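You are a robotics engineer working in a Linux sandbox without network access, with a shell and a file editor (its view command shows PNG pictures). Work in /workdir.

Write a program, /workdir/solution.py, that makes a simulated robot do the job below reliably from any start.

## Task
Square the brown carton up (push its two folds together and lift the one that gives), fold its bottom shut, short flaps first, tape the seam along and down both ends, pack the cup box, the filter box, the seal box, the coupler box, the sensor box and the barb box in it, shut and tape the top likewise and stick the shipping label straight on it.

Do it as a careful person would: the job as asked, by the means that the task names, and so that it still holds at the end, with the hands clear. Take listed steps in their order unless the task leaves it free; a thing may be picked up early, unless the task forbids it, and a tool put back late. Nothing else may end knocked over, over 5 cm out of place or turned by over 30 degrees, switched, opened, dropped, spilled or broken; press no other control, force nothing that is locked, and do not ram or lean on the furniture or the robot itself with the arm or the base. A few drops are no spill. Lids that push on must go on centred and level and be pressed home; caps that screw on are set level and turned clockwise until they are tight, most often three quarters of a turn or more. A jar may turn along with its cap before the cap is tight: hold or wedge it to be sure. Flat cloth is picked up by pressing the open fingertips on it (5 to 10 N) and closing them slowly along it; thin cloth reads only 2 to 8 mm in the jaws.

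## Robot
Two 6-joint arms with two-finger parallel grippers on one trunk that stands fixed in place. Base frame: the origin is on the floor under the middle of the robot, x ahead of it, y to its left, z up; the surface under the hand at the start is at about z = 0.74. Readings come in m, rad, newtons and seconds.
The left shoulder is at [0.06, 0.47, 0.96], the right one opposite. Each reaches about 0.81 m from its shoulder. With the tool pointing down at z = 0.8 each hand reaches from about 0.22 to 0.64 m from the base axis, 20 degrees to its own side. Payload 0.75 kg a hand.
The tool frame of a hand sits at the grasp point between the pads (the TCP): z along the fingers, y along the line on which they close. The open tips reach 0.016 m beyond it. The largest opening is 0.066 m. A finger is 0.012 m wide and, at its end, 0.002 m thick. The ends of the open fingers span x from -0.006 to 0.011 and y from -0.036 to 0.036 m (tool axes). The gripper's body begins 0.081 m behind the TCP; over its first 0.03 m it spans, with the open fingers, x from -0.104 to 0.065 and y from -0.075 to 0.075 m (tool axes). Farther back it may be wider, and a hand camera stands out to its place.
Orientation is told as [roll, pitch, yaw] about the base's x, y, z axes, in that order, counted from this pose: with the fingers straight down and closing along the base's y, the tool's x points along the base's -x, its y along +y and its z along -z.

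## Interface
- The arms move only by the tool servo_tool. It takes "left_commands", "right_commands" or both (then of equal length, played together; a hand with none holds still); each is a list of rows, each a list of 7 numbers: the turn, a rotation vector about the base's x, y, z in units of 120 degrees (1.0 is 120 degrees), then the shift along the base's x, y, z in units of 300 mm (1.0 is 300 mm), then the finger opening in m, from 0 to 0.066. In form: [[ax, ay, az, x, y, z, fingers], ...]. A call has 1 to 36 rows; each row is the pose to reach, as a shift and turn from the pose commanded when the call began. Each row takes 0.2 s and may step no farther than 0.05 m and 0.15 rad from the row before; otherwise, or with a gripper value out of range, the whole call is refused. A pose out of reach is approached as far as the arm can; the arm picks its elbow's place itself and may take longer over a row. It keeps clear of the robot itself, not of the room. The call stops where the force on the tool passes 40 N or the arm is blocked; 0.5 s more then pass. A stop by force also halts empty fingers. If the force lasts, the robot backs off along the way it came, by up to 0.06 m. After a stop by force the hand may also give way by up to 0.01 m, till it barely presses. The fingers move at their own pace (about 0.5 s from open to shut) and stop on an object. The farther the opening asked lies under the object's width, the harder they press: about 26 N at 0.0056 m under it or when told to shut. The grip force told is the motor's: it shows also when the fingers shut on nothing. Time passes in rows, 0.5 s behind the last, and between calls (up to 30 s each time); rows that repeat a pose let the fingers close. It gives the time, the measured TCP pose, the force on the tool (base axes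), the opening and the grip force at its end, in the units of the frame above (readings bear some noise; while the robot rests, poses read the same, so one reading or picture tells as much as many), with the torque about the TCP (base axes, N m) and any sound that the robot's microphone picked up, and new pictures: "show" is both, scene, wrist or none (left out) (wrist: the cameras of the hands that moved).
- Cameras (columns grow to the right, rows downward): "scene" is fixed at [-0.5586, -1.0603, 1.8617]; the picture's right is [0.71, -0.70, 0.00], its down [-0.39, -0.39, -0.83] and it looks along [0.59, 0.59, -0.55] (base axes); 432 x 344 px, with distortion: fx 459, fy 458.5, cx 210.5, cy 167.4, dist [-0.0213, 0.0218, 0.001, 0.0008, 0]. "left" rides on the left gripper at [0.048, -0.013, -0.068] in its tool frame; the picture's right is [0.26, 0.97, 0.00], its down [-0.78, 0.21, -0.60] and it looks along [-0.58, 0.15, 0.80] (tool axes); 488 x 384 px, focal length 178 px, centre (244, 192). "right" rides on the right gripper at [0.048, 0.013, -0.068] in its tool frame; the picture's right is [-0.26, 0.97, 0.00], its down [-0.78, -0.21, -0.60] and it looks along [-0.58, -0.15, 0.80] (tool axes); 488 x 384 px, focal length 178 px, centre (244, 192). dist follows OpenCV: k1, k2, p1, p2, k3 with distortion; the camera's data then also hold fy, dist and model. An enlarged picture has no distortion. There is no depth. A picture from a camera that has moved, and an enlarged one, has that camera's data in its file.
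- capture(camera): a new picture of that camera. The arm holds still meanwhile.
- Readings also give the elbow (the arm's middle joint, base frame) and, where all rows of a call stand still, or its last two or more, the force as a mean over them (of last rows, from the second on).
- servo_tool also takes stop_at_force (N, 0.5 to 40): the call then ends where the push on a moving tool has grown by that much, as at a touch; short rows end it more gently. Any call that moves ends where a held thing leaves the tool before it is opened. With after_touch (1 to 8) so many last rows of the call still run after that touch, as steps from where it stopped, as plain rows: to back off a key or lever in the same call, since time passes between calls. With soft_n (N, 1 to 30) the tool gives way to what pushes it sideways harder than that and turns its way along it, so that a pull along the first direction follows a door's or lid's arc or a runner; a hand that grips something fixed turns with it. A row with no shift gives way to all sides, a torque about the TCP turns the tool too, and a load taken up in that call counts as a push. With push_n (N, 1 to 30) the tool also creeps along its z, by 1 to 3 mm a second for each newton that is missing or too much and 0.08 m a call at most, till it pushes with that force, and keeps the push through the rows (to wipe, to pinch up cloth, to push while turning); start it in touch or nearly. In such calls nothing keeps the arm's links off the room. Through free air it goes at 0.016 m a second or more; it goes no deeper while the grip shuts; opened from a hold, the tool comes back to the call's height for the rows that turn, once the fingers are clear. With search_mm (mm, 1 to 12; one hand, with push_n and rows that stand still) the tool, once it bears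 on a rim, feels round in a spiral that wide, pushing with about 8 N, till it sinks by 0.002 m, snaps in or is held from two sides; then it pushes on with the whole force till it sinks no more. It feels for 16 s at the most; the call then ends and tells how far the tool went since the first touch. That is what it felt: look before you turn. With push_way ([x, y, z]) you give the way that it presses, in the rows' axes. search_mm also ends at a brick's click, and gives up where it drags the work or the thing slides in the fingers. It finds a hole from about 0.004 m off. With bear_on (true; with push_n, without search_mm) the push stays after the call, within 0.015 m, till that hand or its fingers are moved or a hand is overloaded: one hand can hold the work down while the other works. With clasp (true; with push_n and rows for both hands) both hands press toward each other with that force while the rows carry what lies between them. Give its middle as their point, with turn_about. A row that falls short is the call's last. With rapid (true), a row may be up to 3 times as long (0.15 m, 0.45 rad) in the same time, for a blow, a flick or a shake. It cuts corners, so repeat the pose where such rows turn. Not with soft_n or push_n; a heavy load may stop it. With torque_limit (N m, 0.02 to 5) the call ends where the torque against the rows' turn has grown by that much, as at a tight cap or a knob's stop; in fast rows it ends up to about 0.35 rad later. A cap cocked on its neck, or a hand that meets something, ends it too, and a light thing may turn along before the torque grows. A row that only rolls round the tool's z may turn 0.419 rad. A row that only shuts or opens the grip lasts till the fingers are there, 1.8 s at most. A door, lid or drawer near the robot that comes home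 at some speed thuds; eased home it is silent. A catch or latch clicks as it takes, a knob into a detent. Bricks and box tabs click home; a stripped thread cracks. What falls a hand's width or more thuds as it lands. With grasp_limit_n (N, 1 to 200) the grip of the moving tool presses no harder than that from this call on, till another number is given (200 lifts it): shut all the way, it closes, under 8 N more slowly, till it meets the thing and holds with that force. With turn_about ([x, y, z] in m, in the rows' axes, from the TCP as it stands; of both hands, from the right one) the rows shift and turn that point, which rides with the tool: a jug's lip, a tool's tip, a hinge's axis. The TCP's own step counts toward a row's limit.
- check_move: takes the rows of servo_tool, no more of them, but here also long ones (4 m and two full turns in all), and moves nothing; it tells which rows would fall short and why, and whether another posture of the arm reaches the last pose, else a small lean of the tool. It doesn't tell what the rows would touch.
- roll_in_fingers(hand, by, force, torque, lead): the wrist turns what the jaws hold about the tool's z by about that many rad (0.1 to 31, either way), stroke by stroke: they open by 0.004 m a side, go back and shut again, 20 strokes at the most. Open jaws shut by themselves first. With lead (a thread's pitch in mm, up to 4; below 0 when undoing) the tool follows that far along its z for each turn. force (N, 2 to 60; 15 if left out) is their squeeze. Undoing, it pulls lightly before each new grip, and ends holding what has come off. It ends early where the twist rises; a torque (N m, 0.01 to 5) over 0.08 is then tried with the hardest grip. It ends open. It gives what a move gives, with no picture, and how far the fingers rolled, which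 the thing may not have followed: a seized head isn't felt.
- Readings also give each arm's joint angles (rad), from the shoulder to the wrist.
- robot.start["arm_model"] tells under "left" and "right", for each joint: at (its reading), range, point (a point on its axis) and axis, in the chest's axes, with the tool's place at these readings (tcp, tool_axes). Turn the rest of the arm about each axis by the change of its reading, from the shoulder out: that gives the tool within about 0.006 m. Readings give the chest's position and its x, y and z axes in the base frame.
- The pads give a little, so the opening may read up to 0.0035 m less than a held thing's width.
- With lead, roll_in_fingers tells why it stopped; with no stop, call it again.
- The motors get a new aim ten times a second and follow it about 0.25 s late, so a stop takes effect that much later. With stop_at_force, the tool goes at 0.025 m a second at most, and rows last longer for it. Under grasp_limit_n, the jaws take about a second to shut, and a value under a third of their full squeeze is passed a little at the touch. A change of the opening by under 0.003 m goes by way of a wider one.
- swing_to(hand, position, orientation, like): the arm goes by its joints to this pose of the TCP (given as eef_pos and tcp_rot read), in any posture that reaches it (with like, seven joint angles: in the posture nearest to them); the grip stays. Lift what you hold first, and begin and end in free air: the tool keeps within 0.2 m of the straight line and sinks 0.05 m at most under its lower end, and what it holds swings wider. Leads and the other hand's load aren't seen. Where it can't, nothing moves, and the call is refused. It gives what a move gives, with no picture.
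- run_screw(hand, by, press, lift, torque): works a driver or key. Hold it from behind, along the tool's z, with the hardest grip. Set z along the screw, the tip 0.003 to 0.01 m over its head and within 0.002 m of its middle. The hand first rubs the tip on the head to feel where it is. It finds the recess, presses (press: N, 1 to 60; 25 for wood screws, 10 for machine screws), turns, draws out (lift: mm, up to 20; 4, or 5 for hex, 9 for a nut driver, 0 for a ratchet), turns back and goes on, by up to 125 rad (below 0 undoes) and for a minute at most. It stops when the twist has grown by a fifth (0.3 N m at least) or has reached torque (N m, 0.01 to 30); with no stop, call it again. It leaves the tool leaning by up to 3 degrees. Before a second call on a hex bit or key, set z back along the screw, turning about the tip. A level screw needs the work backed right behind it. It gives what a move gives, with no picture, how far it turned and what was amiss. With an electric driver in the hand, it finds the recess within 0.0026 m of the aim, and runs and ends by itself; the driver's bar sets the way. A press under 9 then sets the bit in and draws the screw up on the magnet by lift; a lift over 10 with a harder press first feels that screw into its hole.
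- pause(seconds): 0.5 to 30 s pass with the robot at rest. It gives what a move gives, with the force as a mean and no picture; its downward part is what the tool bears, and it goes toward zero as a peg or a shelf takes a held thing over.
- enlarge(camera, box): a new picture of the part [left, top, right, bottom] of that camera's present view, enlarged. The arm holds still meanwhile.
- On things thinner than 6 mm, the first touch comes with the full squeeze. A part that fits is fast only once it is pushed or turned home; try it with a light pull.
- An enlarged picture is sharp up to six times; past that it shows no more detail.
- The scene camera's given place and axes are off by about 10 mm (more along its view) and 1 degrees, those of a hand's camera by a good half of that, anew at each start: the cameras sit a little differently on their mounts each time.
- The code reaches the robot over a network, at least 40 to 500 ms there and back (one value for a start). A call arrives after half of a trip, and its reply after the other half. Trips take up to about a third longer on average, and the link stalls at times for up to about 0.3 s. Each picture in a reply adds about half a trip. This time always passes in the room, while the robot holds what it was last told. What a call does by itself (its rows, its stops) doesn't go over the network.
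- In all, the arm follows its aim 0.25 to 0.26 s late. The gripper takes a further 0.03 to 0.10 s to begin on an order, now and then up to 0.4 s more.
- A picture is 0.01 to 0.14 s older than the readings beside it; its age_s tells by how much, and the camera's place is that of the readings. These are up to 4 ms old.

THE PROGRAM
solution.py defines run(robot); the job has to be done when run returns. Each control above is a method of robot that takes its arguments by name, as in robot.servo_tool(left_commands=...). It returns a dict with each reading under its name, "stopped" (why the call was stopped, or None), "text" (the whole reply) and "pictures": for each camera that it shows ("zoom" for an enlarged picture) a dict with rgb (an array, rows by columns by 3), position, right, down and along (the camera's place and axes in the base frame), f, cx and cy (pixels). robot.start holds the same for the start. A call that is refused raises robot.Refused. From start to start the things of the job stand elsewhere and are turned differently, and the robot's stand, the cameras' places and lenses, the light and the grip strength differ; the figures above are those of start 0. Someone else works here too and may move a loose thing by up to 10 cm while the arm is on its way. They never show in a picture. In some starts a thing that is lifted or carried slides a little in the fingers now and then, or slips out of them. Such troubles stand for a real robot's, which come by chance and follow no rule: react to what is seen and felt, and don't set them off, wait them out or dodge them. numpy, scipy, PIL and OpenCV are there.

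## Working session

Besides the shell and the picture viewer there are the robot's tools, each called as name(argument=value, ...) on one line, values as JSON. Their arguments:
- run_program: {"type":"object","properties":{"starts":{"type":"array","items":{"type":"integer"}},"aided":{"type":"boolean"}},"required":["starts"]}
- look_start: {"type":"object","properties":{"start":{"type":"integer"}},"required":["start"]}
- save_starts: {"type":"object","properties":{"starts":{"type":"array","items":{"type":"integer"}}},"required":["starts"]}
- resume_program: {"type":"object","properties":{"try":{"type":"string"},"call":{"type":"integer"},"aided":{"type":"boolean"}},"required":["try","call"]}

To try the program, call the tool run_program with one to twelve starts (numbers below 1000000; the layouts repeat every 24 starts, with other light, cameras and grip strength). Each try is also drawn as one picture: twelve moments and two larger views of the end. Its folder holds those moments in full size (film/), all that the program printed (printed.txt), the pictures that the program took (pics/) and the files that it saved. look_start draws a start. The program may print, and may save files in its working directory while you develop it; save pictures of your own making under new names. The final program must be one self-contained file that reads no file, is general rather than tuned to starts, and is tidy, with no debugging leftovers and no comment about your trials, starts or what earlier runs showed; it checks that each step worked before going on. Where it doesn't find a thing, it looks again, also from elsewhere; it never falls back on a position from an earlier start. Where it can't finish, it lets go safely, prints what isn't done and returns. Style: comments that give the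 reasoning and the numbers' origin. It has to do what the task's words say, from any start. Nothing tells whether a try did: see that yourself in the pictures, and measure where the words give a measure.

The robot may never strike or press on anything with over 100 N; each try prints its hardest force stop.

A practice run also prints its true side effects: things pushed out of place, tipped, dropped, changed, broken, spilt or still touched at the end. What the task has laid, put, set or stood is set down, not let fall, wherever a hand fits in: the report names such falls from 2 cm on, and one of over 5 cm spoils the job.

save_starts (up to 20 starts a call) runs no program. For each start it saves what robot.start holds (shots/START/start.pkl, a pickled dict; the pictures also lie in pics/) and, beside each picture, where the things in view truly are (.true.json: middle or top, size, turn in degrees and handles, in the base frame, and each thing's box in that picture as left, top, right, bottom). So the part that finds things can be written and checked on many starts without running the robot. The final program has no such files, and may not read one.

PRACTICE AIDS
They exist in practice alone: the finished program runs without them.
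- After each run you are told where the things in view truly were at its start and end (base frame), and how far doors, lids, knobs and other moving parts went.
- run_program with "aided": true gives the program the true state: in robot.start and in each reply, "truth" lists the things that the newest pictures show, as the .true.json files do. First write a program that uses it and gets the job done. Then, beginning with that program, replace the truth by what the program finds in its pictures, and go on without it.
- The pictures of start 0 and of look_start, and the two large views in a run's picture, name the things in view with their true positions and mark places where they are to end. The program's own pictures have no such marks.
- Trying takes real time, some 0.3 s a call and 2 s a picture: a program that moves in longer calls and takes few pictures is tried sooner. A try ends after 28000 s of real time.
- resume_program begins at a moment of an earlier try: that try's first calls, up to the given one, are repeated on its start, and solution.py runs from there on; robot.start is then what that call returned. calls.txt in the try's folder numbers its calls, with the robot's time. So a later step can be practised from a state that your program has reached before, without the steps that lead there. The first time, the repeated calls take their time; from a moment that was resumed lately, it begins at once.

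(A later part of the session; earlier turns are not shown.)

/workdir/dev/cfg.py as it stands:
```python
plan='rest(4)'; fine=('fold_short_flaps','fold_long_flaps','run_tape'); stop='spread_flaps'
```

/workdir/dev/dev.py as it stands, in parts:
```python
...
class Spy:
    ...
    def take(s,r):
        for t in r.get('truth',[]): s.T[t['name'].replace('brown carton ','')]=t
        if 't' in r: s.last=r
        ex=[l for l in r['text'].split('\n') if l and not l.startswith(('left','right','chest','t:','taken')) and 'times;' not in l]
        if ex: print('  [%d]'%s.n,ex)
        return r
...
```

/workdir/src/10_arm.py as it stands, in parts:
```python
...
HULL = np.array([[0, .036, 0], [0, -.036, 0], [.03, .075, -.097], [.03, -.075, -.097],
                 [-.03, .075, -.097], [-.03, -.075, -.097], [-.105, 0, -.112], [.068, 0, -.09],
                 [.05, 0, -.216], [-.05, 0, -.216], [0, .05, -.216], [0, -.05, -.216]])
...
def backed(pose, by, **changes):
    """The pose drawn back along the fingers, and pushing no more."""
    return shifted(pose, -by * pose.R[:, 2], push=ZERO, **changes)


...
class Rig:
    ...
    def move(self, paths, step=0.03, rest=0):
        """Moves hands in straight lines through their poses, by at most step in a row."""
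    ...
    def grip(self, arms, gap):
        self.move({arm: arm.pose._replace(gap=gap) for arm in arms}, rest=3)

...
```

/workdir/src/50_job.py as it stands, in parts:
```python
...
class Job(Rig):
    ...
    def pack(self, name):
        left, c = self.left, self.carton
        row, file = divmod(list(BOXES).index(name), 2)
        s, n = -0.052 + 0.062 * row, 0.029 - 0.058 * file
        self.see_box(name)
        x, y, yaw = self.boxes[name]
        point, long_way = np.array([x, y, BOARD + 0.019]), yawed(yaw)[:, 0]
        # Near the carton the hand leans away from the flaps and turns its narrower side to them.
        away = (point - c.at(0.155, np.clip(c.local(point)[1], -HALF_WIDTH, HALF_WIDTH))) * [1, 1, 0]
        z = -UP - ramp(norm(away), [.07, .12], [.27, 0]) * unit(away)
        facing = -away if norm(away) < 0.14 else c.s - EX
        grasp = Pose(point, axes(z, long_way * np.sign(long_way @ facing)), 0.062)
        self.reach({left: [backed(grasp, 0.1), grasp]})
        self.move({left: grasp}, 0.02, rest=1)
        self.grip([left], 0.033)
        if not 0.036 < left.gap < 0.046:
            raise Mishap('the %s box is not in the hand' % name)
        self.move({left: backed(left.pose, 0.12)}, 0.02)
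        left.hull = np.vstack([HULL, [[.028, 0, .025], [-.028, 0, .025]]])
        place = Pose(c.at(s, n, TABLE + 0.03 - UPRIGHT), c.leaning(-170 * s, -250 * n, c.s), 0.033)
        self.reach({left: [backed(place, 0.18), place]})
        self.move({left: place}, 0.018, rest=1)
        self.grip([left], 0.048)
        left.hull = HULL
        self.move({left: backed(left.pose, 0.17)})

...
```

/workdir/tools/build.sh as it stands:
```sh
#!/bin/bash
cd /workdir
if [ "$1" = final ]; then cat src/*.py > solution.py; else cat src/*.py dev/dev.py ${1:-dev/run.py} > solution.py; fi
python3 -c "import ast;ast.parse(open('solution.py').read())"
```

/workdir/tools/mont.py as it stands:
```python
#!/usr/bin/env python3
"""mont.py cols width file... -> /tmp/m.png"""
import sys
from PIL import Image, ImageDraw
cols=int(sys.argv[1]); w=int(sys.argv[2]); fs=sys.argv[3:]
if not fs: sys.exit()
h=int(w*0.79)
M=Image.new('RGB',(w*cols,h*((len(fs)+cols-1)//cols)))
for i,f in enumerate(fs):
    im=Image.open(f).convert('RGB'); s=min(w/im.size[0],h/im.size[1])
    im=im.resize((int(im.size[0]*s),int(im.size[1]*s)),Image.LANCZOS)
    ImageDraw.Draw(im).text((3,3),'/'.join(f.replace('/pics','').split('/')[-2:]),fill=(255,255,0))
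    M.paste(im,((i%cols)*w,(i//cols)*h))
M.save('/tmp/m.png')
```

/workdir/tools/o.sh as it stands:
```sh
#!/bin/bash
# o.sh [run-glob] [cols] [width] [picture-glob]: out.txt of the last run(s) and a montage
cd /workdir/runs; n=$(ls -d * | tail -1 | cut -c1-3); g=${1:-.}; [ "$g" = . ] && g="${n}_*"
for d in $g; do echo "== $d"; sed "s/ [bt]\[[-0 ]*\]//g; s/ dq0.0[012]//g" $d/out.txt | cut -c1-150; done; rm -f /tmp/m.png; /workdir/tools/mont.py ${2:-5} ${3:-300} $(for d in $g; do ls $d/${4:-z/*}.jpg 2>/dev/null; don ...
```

View /tmp/m.png

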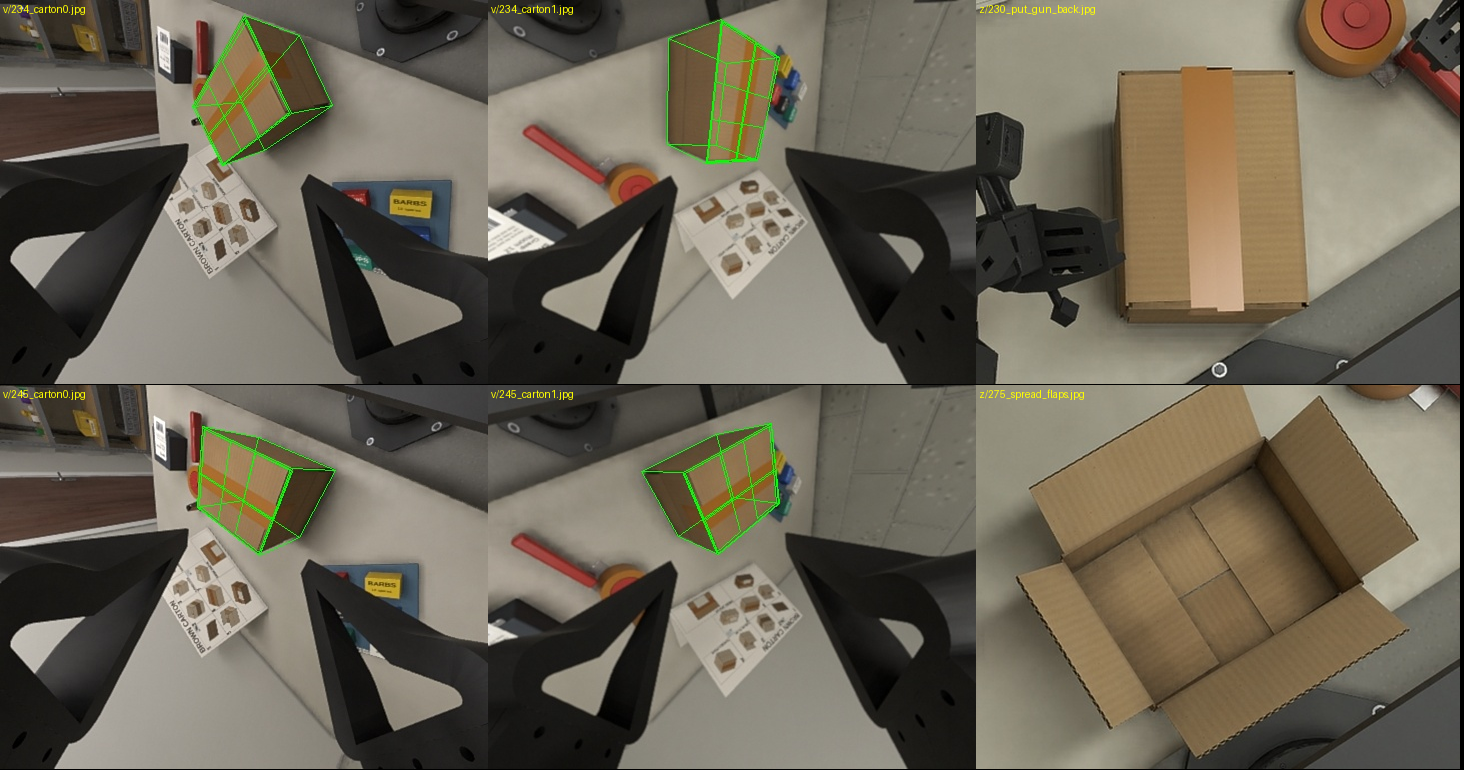

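```bash
cd /workdir; python3 - <<'EOF'
s=open('/workdir/src/50_job.py').read()
s=s.replace("        self.move({left: backed(left.pose, 0.12)}, 0.02)\n","        left.holds = 'box'\n        self.move({left: backed(left.pose, 0.12)}, 0.02)\n")
s=s.replace("        self.grip([left], 0.048)\n        left.hull = HULL\n","        left.holds, left.hull = None, HULL\n        self.grip([left], 0.048)\n")
open('/workdir/src/50_job.py','w').write(s)
s=open('/workdir/dev/dev.py').read()
s=s.replace("        if ex: print('  [%d]'%s.n,ex)","        if ex: print('  [%d]'%s.n,'; '.join(ex).replace('heard: ',''),end='' if len(ex)==1 and 'heard' in ex[0] else '\\n')")
open('/workdir/dev/dev.py','w').write(s)
EOF
echo "plan='rest(8)'; loud=1" > dev/cfg.py; tools/build.sh
```

```text
(no output)
```

resume_program(try="056_start20", call=275, aided=true)

```text
start 20: the program ran to its end; ended at 937 s after 137 calls; force stops 0; side effects: none; picture: runs/057_start20/film.png
truly, at the start (base frame, m): brown carton middle [0.409, 0.059, 0.742], turned -74.0 degrees; cup box middle [0.599, 0.407, 0.765], turned 135.0 degrees; brown carton inside top [0.369, 0.047, 0.823], turned -74.0 degrees; filter box middle [0.535, 0.478, 0.765], turned 128.0 degrees; seal box middle [0.539, 0.354, 0.765], turned 130.0 degrees; coupler box middle [0.475, 0.425, 0.765], turned 137.0 degrees; sensor box middle [0.479, 0.3, 0.765], turned 136.0 degrees; barb box middle [0.416, 0.372, 0.765], turned 129.0 degrees; shipping label middle [0.409, -0.455, 0.815], turned -89.0 degrees; brown carton front bottom flap middle [0.324, 0.034, 0.742], turned to 0.0 degrees (shut 90.0, open 0.0); brown carton left bottom flap middle [0.319, 0.064, 0.748], turned to 0.0 degrees (shut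 90.0, open 0.0); brown carton back bottom flap middle [0.369, -0.119, 0.751], turned to 0.0 degrees (shut 90.0, open 0.0); brown carton left wall middle [0.401, 0.088, 0.748], turned to 2.0 degrees (shut 90.0, open 0.0); brown carton back wall middle [0.454, -0.094, 0.751], turned to 178.0 degrees (shut 90.0, open 0.0); parts board middle [0.513, 0.395, 0.744], turned 132.0 degrees; brown carton left top flap middle [0.482, 0.112, 0.748], turned to 0.0 degrees (shut 90.0, open 0.0)
truly, at the end (base frame, m): brown carton middle [0.435, 0.069, 0.79], turned -35.0 degrees; cup box middle [0.452, -0.005, 0.765], turned 144.0 degrees; brown carton inside top [0.388, 0.002, 0.748], turned -35.0 degrees; filter box middle [0.411, -0.05, 0.765], turned 145.0 degrees; seal box middle [0.399, 0.032, 0.763], turned 148.0 degrees; coupler box middle [0.363, -0.019, 0.763], turned 145.0 degrees; shipping label middle [0.409, -0.455, 0.815], turned -89.0 degrees; brown carton front top flap middle [0.412, 0.036, 0.838], turned to 90.2 degrees (shut 90.0, open 0.0); red tape gun middle [0.447, -0.275, 0.769], turned 10.0 degrees; brown carton left top flap middle [0.332, 0.043, 0.834], turned to 89.9 degrees (shut 90.0, open 0.0); brown carton left wall middle [0.298, 0.065, 0.79], turned to 88.6 degrees (shut 90.0, open 0.0); brown carton back top flap middle [0.368, -0.034, 0.838], turned to 90.1 degrees (shut 90.0, open 0.0); brown carton right top flap middle [0.447, -0.04, 0.834], turned to 89.9 degrees (shut 90.0, open 0.0); brown carton front bottom flap middle [0.412, 0.036, 0.742], turned to 90.0 degrees (shut 90.0, open 0.0); label feeder middle [0.435, -0.455, 0.777], turned -89.0 degrees; brown carton left bottom flap middle [0.332, 0.043, 0.745], turned to 89.7 degrees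 (shut 90.0, open 0.0)
truly, parts that move: brown carton front bottom flap turns from 90 (shut) to 0 (open) degrees: 0 at the start, -0.1 to 90.3 on the way, 90 at the end; brown carton left bottom flap turns from 90 (shut) to 0 (open) degrees: 0 at the start, 0 to 93.5 on the way, 89.7 at the end; brown carton back bottom flap turns from 90 (shut) to 0 (open) degrees: 0 at the start, -2.9 to 90.3 on the way, 90 at the end; brown carton left wall turns from 90 (shut) to 0 (open) degrees: 2 at the start, 2 to 89 on the way, 88.6 at the end; brown carton back wall turns from 90 (shut) to 0 (open) degrees: 178 at the start, 91 to 178 on the way, 91.4 at the end; brown carton left top flap turns from 90 (shut) to 0 (open) degrees: 0 at the start, -67.5 to 94.3 on the way, 89.9 at the end; brown carton right bottom flap turns from 90 (shut) to 0 (open) degrees: -0.1 at the start, -0.1 to 96 on the way, 89.7 at the end; brown carton right wall turns from 90 (shut) to 0 (open) degrees: 88.9 at the start, 88.2 to 89 on the way, 88.5 at the end
```

```bash
cd /workdir; tools/o.sh . 4 380 | head -70
```

```text
== 057_start20
resumed 275 dt 0.0 dq 0.000
   see cup box: 605 398 [-46.] q0.77 err 6 -9 -1°
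[285] 584s pack
   see filter box: 546 471 [-51.] q0.54 err 11 -7 1°
[295] 609s pack
   see seal box: 545 346 [-51.] q0.60 err 6 -8 -1°
[305] 631s pack
   see coupler box: 482 419 [-45.] q0.79 err 7 -6 -2°
[315] 654s pack
   see sensor box: 484 294 [-45.] q0.80 err 4 -6 -1°
[327] 691s pack
   see barb box: 421 367 [-50.] q0.83 err 5 -5 1°
[338] 713s pack carton 455 33 790 y-92 t90 b[90 - - -] t[-33 -32 -44 -42] sq88
   see carton: 373 28 [ 88. -33. -44.] q0.76
[348] 735s bring_to_gun carton 435 73 790 y-35 t90 t[-12 -13 -44 -42] sq88
   see carton: 388 0 [144. -15. -45.] q0.78
[357] 755s fold_short_flaps carton 434 73 790 y-35 t90 b[90 - 90 -] t[93 97 -44 -] sq88
    [372] fold_long_flaps:440 l 11 7 6 g66
    [373] fold_long_flaps:441 l 10 7 7 g65
[375] 809s fold_long_flaps carton 435 71 790 y-35 t90 b[90 - 90 -] t[90 - 90 90] sq89
   see carton: 390 -2 [144.] q0.94
   see tape gun: 403 -300 [11.] q0.87 err -3 -4 -0°
[385] 834s take_gun carton 435 70 790 y-35 t90 b[90 - 90 -] t[90 - 90 90] sq89
  [389] rip  [390] snap, rip, rip  [391] rip  [392] rip, rip, rip  [396] rip, rip, rip, rip  [397] rip, rip  [398] rip    [398] run_tape:521 r 14 -7 4
  [399] rip, snap, rip  [401] snap[404] 916s run_tape carton 435 69 790 y-35 t90 b[- - 90 -] t[90 90 90 90] sq89
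[411] 936s put_gun_back carton 435 69 790 y-35 t90 b[- - 90 -] t[90 90 90 90] sq89
[412] 936s stick_label carton 435 69 790 y-35 t90 b[- - 90 -] t[90 90 90 90] sq89
real 352s
```

View /tmp/m.png

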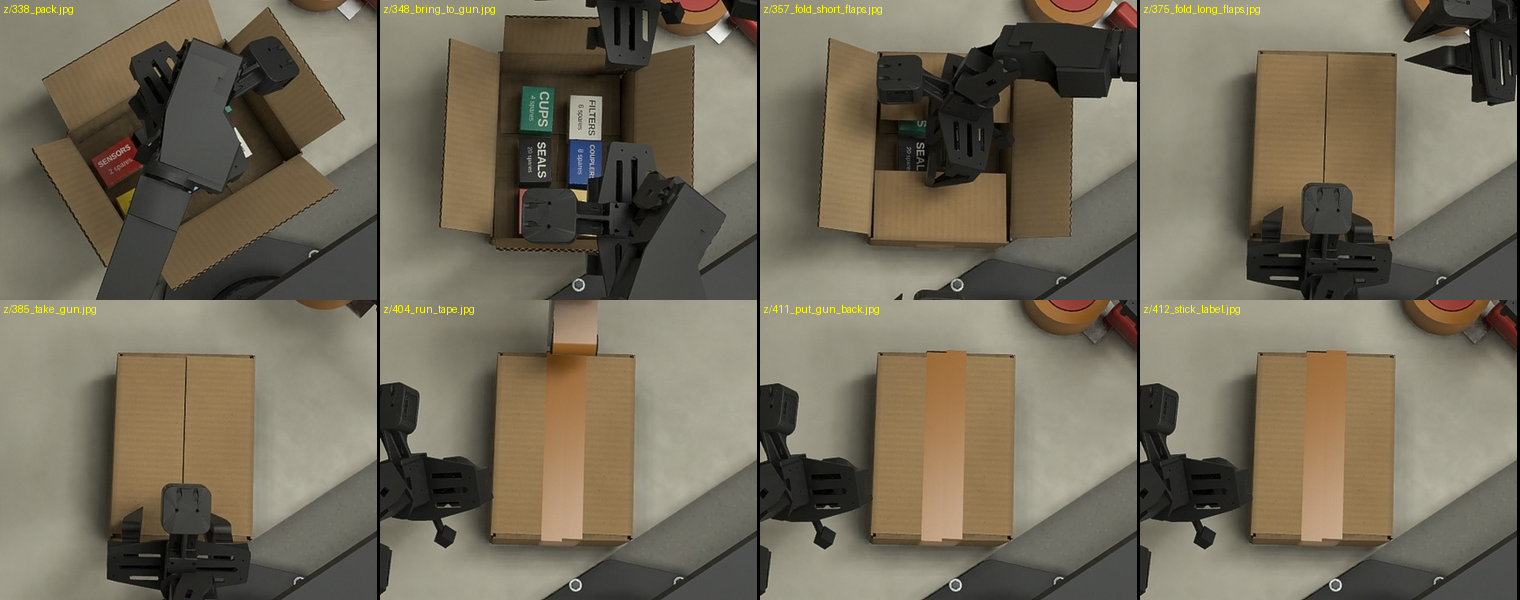

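```bash
cd /workdir && ls && wc -l src/*.py dev/*.py tools/*
```

```text
__pycache__
dev
edges.pkl
exp
lay.pkl
lib.py
pics
runs
shots
solution.py
src
start0
states
tools
    72 src/00_head.py
   298 src/10_arm.py
   102 src/20_calib.py
   115 src/30_vision.py
    93 src/40_things.py
   617 src/50_job.py
     1 dev/cfg.py
    18 dev/collect.py
    26 dev/dev.py
    99 dev/run.py
    79 tools/ba.py
     4 tools/build.sh
    52 tools/design.py
   126 tools/dry.py
    27 tools/fit.py
    36 tools/fit2.py
    25 tools/fric.py
    16 tools/fric2.py
    25 tools/fric3.py
     2 tools/l.sh
     3 tools/last.sh
    12 tools/lay.py
    19 tools/load.py
    14 tools/mont.py
     4 tools/o.sh
    27 tools/order.py
    13 tools/ortho_all.py
    14 tools/plot.py
    17 tools/reach.py
    12 tools/stiff.py
    16 tools/tcal.py
    47 tools/tcal2.py
    39 tools/tcal3.py
    20 tools/tcal4.py
    39 tools/tcal5.py
    16 tools/tchart.py
    22 tools/tcol.py
    11 tools/tortho.py
    11 tools/tvis.py
  2189 total
```

```bash
cd /workdir && cat src/00_head.py src/10_arm.py
```

```text
"""Squares up, tapes, packs, shuts and labels a carton with two soft-jointed arms.

Lengths are in m and forces in N. Angles are in degrees, but for joint angles (rad).
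"""
import itertools
import re
from collections import namedtuple

import cv2
import numpy as np
from scipy.optimize import minimize
from scipy.spatial.transform import Rotation

# ---------------------------------------------------------------- geometry

EX, EY, UP = np.eye(3)
ZERO = np.zeros(3)
DOWN = np.diag([-1.0, 1.0, -1.0])  # tool axes with the fingers straight down
TABLE = 0.74
ramp = np.interp
norm = np.linalg.norm


def cos(angle):
    return np.cos(np.radians(angle))


def sin(angle):
    return np.sin(np.radians(angle))


def unit(v):
    return np.asarray(v, float) / norm(v, axis=-1, keepdims=True)


def heading(v):
    return np.degrees(np.arctan2(v[1], v[0]))


def spin(axis, rad):
    """Rotation matrix about the coordinate axis with this index."""
    i, j = (axis + 1) % 3, (axis + 2) % 3
    R = np.eye(3)
    R[i, i] = R[j, j] = np.cos(rad)
    R[j, i] = np.sin(rad)
    R[i, j] = -R[j, i]
    return R


def yawed(angle):
    return spin(2, np.radians(angle))


def turned(axis, angle):
    return Rotation.from_rotvec(unit(axis) * np.radians(angle)).as_matrix()


def rotvec(R):
    return Rotation.from_matrix(R).as_rotvec()


def axes(z, x=None, y=None):
    """Tool axes with the fingers along z, and x (or y) as near to the given way as can be."""
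    z = unit(z)
    x = unit(np.cross(np.cross(z, x) if y is None else y, z))
    return np.column_stack([x, np.cross(z, x), z])


class Mishap(Exception):
    """A step did not have its effect."""


# ---------------------------------------------------------------- arms

# Link lengths and joint ranges from robot.start["arm_model"], without its rigid third joint.
# The upper arm is cranked by CRANK; the elbow is kept a little short of straight.
UPPER_ARM, FOREARM, HAND, CRANK = 0.3059, 0.3001, 0.1997, 0.1974
TIPS = 0.016  # from the TCP to the ends of the fingers
LOWEST = np.array([-3.0, -1.75, 0.4, -3.02, -1.79, -3.02])
HIGHEST = np.array([3.0, 1.2, 3.05, 3.02, 2.16, 3.02])
WIDE = 0.066
NARROWEST = {'tape gun': 0.012, 'box': 0.0345}  # an opening under this means that the thing is gone

# How each joint comes to rest off its command, fitted to joint readings: sag per N m of the
# arm's own weight, give per N m of outer load, and a dead band from friction that grows with load.
SAG = np.array([0, 2.8, 3.4, 15, 10, 15]) * 1e-3
GIVE = np.array([15, 5.5, 5.5, 15, 10, 45]) * 1e-3
FRICTION = np.array([4.9, 3.5, 4.5, 2.5, 2.5, 5]) * 1e-3
FRICTION_PER_NM = np.array([0, 1.1, 1, 1, 1, 0]) * 1e-3

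# Outermost points of the hand, in tool axes from the fingertips: tips, rail, mounts and wrist.
HULL = np.array([[0, .036, 0], [0, -.036, 0], [.03, .075, -.097], [.03, -.075, -.097],
                 [-.03, .075, -.097], [-.03, -.075, -.097], [-.105, 0, -.112], [.068, 0, -.09],
                 [.05, 0, -.216], [-.05, 0, -.216], [0, .05, -.216], [0, -.05, -.216]])

# What a hand is to do: the middle of its fingertips, its axes, its opening, the force it exerts.
Pose = namedtuple('Pose', 'p R gap push', defaults=[ZERO])
# The same with joint angles in place of p and R.
Posture = namedtuple('Posture', 'q gap push', defaults=[ZERO])


def shifted(pose, by, **changes):
    return pose._replace(p=pose.p + by, **changes)


def backed(pose, by, **changes):
    """The pose drawn back along the fingers, and pushing no more."""
    return shifted(pose, -by * pose.R[:, 2], push=ZERO, **changes)


def between(a, b, t):
    R = Rotation.from_rotvec(t * rotvec(b.R @ a.R.T)).as_matrix() @ a.R
    return Pose(a.p + t * (b.p - a.p), R, b.gap, a.push + t * (b.push - a.push))


class Arm:
    """Kinematics and state of one arm. Joint angles are true ones: reading plus offset."""

    def __init__(self, name):
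        self.name = name
        self.side = 1 if name == 'left' else -1
        self.shoulder = np.array([0.06, 0.47 * self.side, 0.96])
        self.offset = np.zeros(6)      # of the joints' zeros
        self.mount = np.zeros(6)       # shift and turn of the camera from its given place
        self.grey = np.full(3, 145.0)  # how that camera renders the grey table
        self.point = ZERO              # where the hand or its tool touches, from the fingertips
        self.holds = None
        self.load = (0.0, ZERO)        # weight and middle of what it holds
        self.hull = HULL
        self.slack = np.zeros(6)       # the side of its dead band on which each joint rests
        self.posture = self.pose = self.command = None
        self.reading = self.gap = self.squeeze = None

    def chain(self, q):
        """Fingertips, tool axes, and a point on and the direction of each joint's axis."""
        mirror = -self.side
        waist = spin(2, mirror * q[0])
        elbow = self.shoulder + UPPER_ARM * waist @ spin(1, q[1] + CRANK)[:, 2]
        fore = waist @ spin(1, q[1] + q[2] - np.pi / 2) @ spin(0, mirror * q[3])
        wrist = elbow + FOREARM * fore[:, 0]
        R = fore @ spin(1, q[4] + np.pi / 2) @ spin(2, mirror * q[5])
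        points = np.array([self.shoulder, self.shoulder, elbow, wrist, wrist, wrist])
        ways = np.array([mirror * UP, waist[:, 1], waist[:, 1],
                         mirror * fore[:, 0], fore[:, 1], mirror * R[:, 2]])
        return wrist + (HAND + TIPS) * R[:, 2], R, points, ways

    def now(self):
        """Where the hand has truly got to."""
        return Pose(*self.chain(self.reading + self.offset)[:2], self.gap)

    def solve(self, pose, bend=1):
        """Joint angles for a pose, with the wrist bent this way (1 or -1)."""
        mirror = -self.side
        w = pose.p - (HAND + TIPS) * pose.R[:, 2] - self.shoulder
        reach = min(norm(w), UPPER_ARM + FOREARM - 0.002)
        waist = np.arctan2(w[1], w[0])
        lean = np.arctan2(norm(w[:2]), w[2]) - np.arccos(
            (UPPER_ARM ** 2 + reach ** 2 - FOREARM ** 2) / (2 * UPPER_ARM * reach))
        elbow = np.arccos((reach ** 2 - UPPER_ARM ** 2 - FOREARM ** 2) / (2 * UPPER_ARM * FOREARM))
        W = (spin(2, waist) @ spin(1, lean + elbow - np.pi / 2)).T @ pose.R @ spin(1, -np.pi / 2)
        q = [mirror * waist, lean - CRANK, elbow + CRANK,
             mirror * np.arctan2(bend * W[1, 0], -bend * W[2, 0]),
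             bend * np.arccos(np.clip(W[0, 0], -1, 1)),
             mirror * np.arctan2(bend * W[0, 1], bend * W[0, 2])]
        return self.follow(pose, np.clip((q - self.offset + np.pi) % (2 * np.pi) - np.pi, LOWEST, HIGHEST) + self.offset)

    def follow(self, pose, last):
        """Joint angles for a pose, near the last ones.

        The point that touches counts most (1 mm as much as 3 degrees), so at the end of the reach
        the tool leans instead of falling short. Weak pulls toward the last angles and toward an
        unrolled forearm keep a nearly straight wrist from whirling round.
        """
        q, goal = last, pose.p + pose.R @ self.point
        lowest, highest = LOWEST + self.offset, HIGHEST + self.offset
        for _ in range(30):
            p, R, points, ways = self.chain(q)
            p = p + R @ self.point
            error = np.r_[goal - p, 0.02 * rotvec(pose.R @ R.T), 0.0015 * (last - q), -0.0008 * q[3]]
            slope = np.vstack([np.cross(ways, p - points).T, 0.02 * ways.T, 0.0015 * np.eye(6),
                               0.0008 * np.eye(6)[3]])
            step = np.linalg.lstsq(slope, error, rcond=None)[0]
            free = ~((q <= lowest) & (step < 0) | (q >= highest) & (step > 0))
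            if not free.all():
                step = np.linalg.lstsq(slope * free, error, rcond=None)[0]
            q = np.clip(q + step / max(1, abs(step).max() / 0.2), lowest, highest)
            if abs(step).max() < 2e-3:
                break
        return q

    def rehearse(self, poses, bend):
        """The first joint angles for a run of poses, and how badly the arm would follow the run."""
        first = q = self.solve(poses[0], bend)
        worst = 0.0
        for a, b in zip(poses[:1] + poses, poses):
            parts = 1 + int(max(norm(b.p - a.p) / 0.05, norm(rotvec(b.R @ a.R.T)) / 0.25))
            for i in range(parts):
                pose = between(a, b, (i + 1) / parts)
                q = self.follow(pose, q)
                p, R = self.chain(q)[:2]
                worst = max(worst, norm(p - pose.p) * 10 + norm(rotvec(R @ pose.R.T))
                            + 0.1 * max(0, 0.3 - abs(q[4])))
        return first, worst + 0.002 * abs(first - self.posture.q).sum()

    def entry(self, poses):
        """The posture from which a run of poses is followed best."""
        q, _ = min((self.rehearse(poses, bend) for bend in (1, -1)), key=lambda trial: trial[1])
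        return Posture(q, poses[0].gap)

    def raised(self, q, floor):
        """The posture leaned back at the shoulder till the whole hand is above this height."""
        q = q.copy()
        for _ in range(20):
            p, R = self.chain(q)[:2]
            missing = floor - p[2] - (self.hull @ R[2]).min()
            if missing < 0.001:
                break
            q[1] -= missing / 0.7
        return q

    def aim(self, posture, moved):
        """The TCP pose to command so that the soft joints come to rest in this posture."""
        p, R, points, ways = self.chain(posture.q)
        shoulder, _, elbow, wrist = points[:4]

        def torque(at, force):
            return np.cross(ways, at - points) @ force

        # Weights of the upper arm, the forearm and the hand, on the joints that bear them.
        own = (torque(shoulder + 0.68 * (elbow - shoulder), -7.75 * UP) * [1, 1, 0, 0, 0, 0]
               + torque(elbow + 0.6 * (wrist - elbow), -7.16 * UP) * [1, 1, 1, 0, 0, 0]
               + torque(wrist + R @ [-0.005, 0, 0.09], -6.87 * UP))
        outer = torque(p + R @ self.point, posture.push) + torque(p + R @ self.load[1], self.load[0] * UP)
        self.slack = np.clip(self.slack + moved / 0.002, -1, 1)
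        lead = GIVE * outer - SAG * own + self.slack * (FRICTION + FRICTION_PER_NM * abs(own - outer))
        return backed(Pose(*self.chain(posture.q - self.offset + lead)[:2], posture.gap), TIPS)

    def adopt(self, posture):
        self.posture = posture
        self.pose = Pose(*self.chain(posture.q)[:2], posture.gap, posture.push)


class Rig:
    """Moves the two arms, singly or in step."""

    def __init__(self, robot):
        self.robot = robot
        self.arms = self.left, self.right = Arm('left'), Arm('right')
        self.heard = ''
        self.note(robot.start)
        for arm in self.arms:
            arm.adopt(Posture(arm.reading, WIDE))

    def note(self, reply):
        for arm in self.arms:
            arm.reading = np.delete(reply[arm.name + '_joint angles'], 2)
            arm.gap = reply[arm.name + '_finger_gap']
            arm.squeeze = reply[arm.name + '_grasp_force']
        self.heard += ''.join(line for line in reply['text'].splitlines() if 'heard' in line)
        return reply

    def anchor(self, arm):
        """Rows count from the commanded pose, which no reading tells; a swing makes it known."""
        arm.command = arm.aim(arm.posture, 0.0)
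        self.note(self.robot.swing_to(
            hand=arm.name, position=arm.command.p.tolist(),
            orientation=Rotation.from_matrix(arm.command.R @ DOWN).as_euler('xyz').tolist(),
            like=np.insert(arm.posture.q - arm.offset, 2, 0).tolist()))

    def play(self, tracks, rest=0):
        """Plays equally long lists of postures, with more in between where they lie far apart."""
        rows = []
        for goals in zip(*tracks.values()):
            parts = 1
            for arm, goal in zip(tracks, goals):
                (p0, R0), (p1, R1) = arm.chain(arm.posture.q)[:2], arm.chain(goal.q)[:2]
                parts = max(parts, int(np.ceil(max(
                    norm(p1 - p0) / 0.034 + norm(goal.push - arm.posture.push) / 3,
                    norm(rotvec(R1 @ R0.T)) / 0.115, abs(goal.q - arm.posture.q).max() / 0.14))))
            for share in np.arange(1, parts + 1) / parts:
                rows.append([])
                for arm, goal in zip(tracks, goals):
                    q, _, push = (a + share * (b - a) for a, b in zip(arm.posture, goal))
                    rows[-1].append(arm.aim(Posture(q, goal.gap, push), (goal.q - arm.posture.q) / parts))
            for arm, goal in zip(tracks, goals):
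                arm.adopt(goal)
        rows += rows[-1:] * rest
        while rows:
            rows = self.send(list(tracks), rows)

    def send(self, arms, rows):
        """Sends as many rows as one call takes, in steps that it allows. Returns those left."""
        sent, last = [], [arm.command for arm in arms]
        while rows and len(sent) < 36:
            parts = np.ceil(max(max(norm(b.p - a.p) / 0.048, norm(rotvec(b.R @ a.R.T)) / 0.145)
                                for a, b in zip(last, rows[0])))
            last = rows.pop(0) if parts <= 1 else [between(a, b, 1 / parts) for a, b in zip(last, rows[0])]
            sent.append(last)
        stopped = self.note(self.robot.servo_tool(**{arm.name + '_commands': [
            np.r_[rotvec(pose.R @ arm.command.R.T) / np.radians(120), (pose.p - arm.command.p) / 0.3,
                  np.clip(pose.gap, 0, WIDE)].tolist() for pose in track]
            for arm, track in zip(arms, zip(*sent))}))['stopped']
        for arm, pose in zip(arms, last):  # after a stop, rows count from the measured pose
            arm.command = backed(Pose(*arm.chain(arm.reading)[:2], pose.gap), TIPS) if stopped else pose
        lost = [arm.holds for arm in self.arms if arm.holds and arm.gap < NARROWEST[arm.holds]]
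        # The robot also stops when something that the fingers merely touched slides off them.
        if stopped and 'left the tool' in stopped and not lost:
            return sent[int(re.search(r'row (\d+)', stopped).group(1)) - 1:] + rows
        if stopped or lost:
            for arm in arms:
                arm.adopt(Posture(arm.reading + arm.offset, arm.command.gap))
            raise Mishap('the %s slipped out' % lost[0] if lost else stopped)
        return rows

    def move(self, paths, step=0.03, rest=0):
        """Moves hands in straight lines through their poses, by at most step in a row."""
        paths = {arm: [arm.pose] + ([path] if isinstance(path, Pose) else list(path))
                 for arm, path in paths.items()}
        tracks = {arm: [arm.posture] for arm in paths}
        for k in range(1, max(map(len, paths.values()))):
            legs = {arm: (path + path[-1:] * k)[k - 1:k + 1] for arm, path in paths.items()}
            parts = 1 + int(max(max(norm(b.p - a.p), 0.12 * norm(rotvec(b.R @ a.R.T)))
                                for a, b in legs.values()) / step)
            for arm, (a, b) in legs.items():
                for i in range(parts):
                    pose = between(a, b, (i + 1) / parts)
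                    tracks[arm].append(Posture(arm.follow(pose, tracks[arm][-1].q), pose.gap, pose.push))
        self.play({arm: track[1:] for arm, track in tracks.items()}, rest)
        for arm, path in paths.items():
            arm.pose = path[-1]

    def grip(self, arms, gap):
        self.move({arm: arm.pose._replace(gap=gap) for arm in arms}, rest=3)

    def travel(self, goals, floor):
        """Takes arms to postures by their joints, keeping the hands above a height on the way."""
        parts = 1 + int(max(abs(goal.q - arm.posture.q).max() for arm, goal in goals.items()) / 0.13)
        tracks = {}
        for arm, goal in goals.items():
            way = [arm.raised(q, floor) for q in np.linspace(arm.posture.q, goal.q, parts + 1)]
            tracks[arm] = [Posture(way[0], arm.posture.gap)] + [Posture(q, goal.gap) for q in way[1:]] + [goal]
        self.play(tracks)

    def approach(self, paths, floor):
        """Travels to the first pose of each path, in the posture that suits the whole path."""
        self.travel({arm: arm.entry(path) for arm, path in paths.items()}, floor)
        for arm, path in paths.items():
            arm.pose = path[0]

    def glide(self, arm, via, path):
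        """Like approach, but with the fingertips led through given points in close quarters."""
        q, goal = arm.posture.q, arm.entry(path)
        corners = np.array([arm.pose.p, *via, path[0].p])
        lengths = np.r_[0, np.cumsum(norm(np.diff(corners, axis=0), axis=1))]
        parts = 1 + int(max(lengths[-1] / 0.018, abs(goal.q - q).max() / 0.13))
        track = []
        for share in np.arange(1, parts) / parts:
            point = [ramp(share * lengths[-1], lengths, values) for values in corners.T]
            q = arm.posture.q + share * (goal.q - arm.posture.q)
            for _ in range(5):
                p, _, points, ways = arm.chain(q)
                q[:3] += np.linalg.lstsq(np.cross(ways, p - points)[:3].T, point - p, rcond=0.05)[0]
            track.append(Posture(q, goal.gap))
        self.play({arm: track + [goal]})
        arm.pose = path[0]

    def look(self, arms):
        return [View(arm, self.robot.capture(camera=arm.name)['pictures'][arm.name]) for arm in arms]
```

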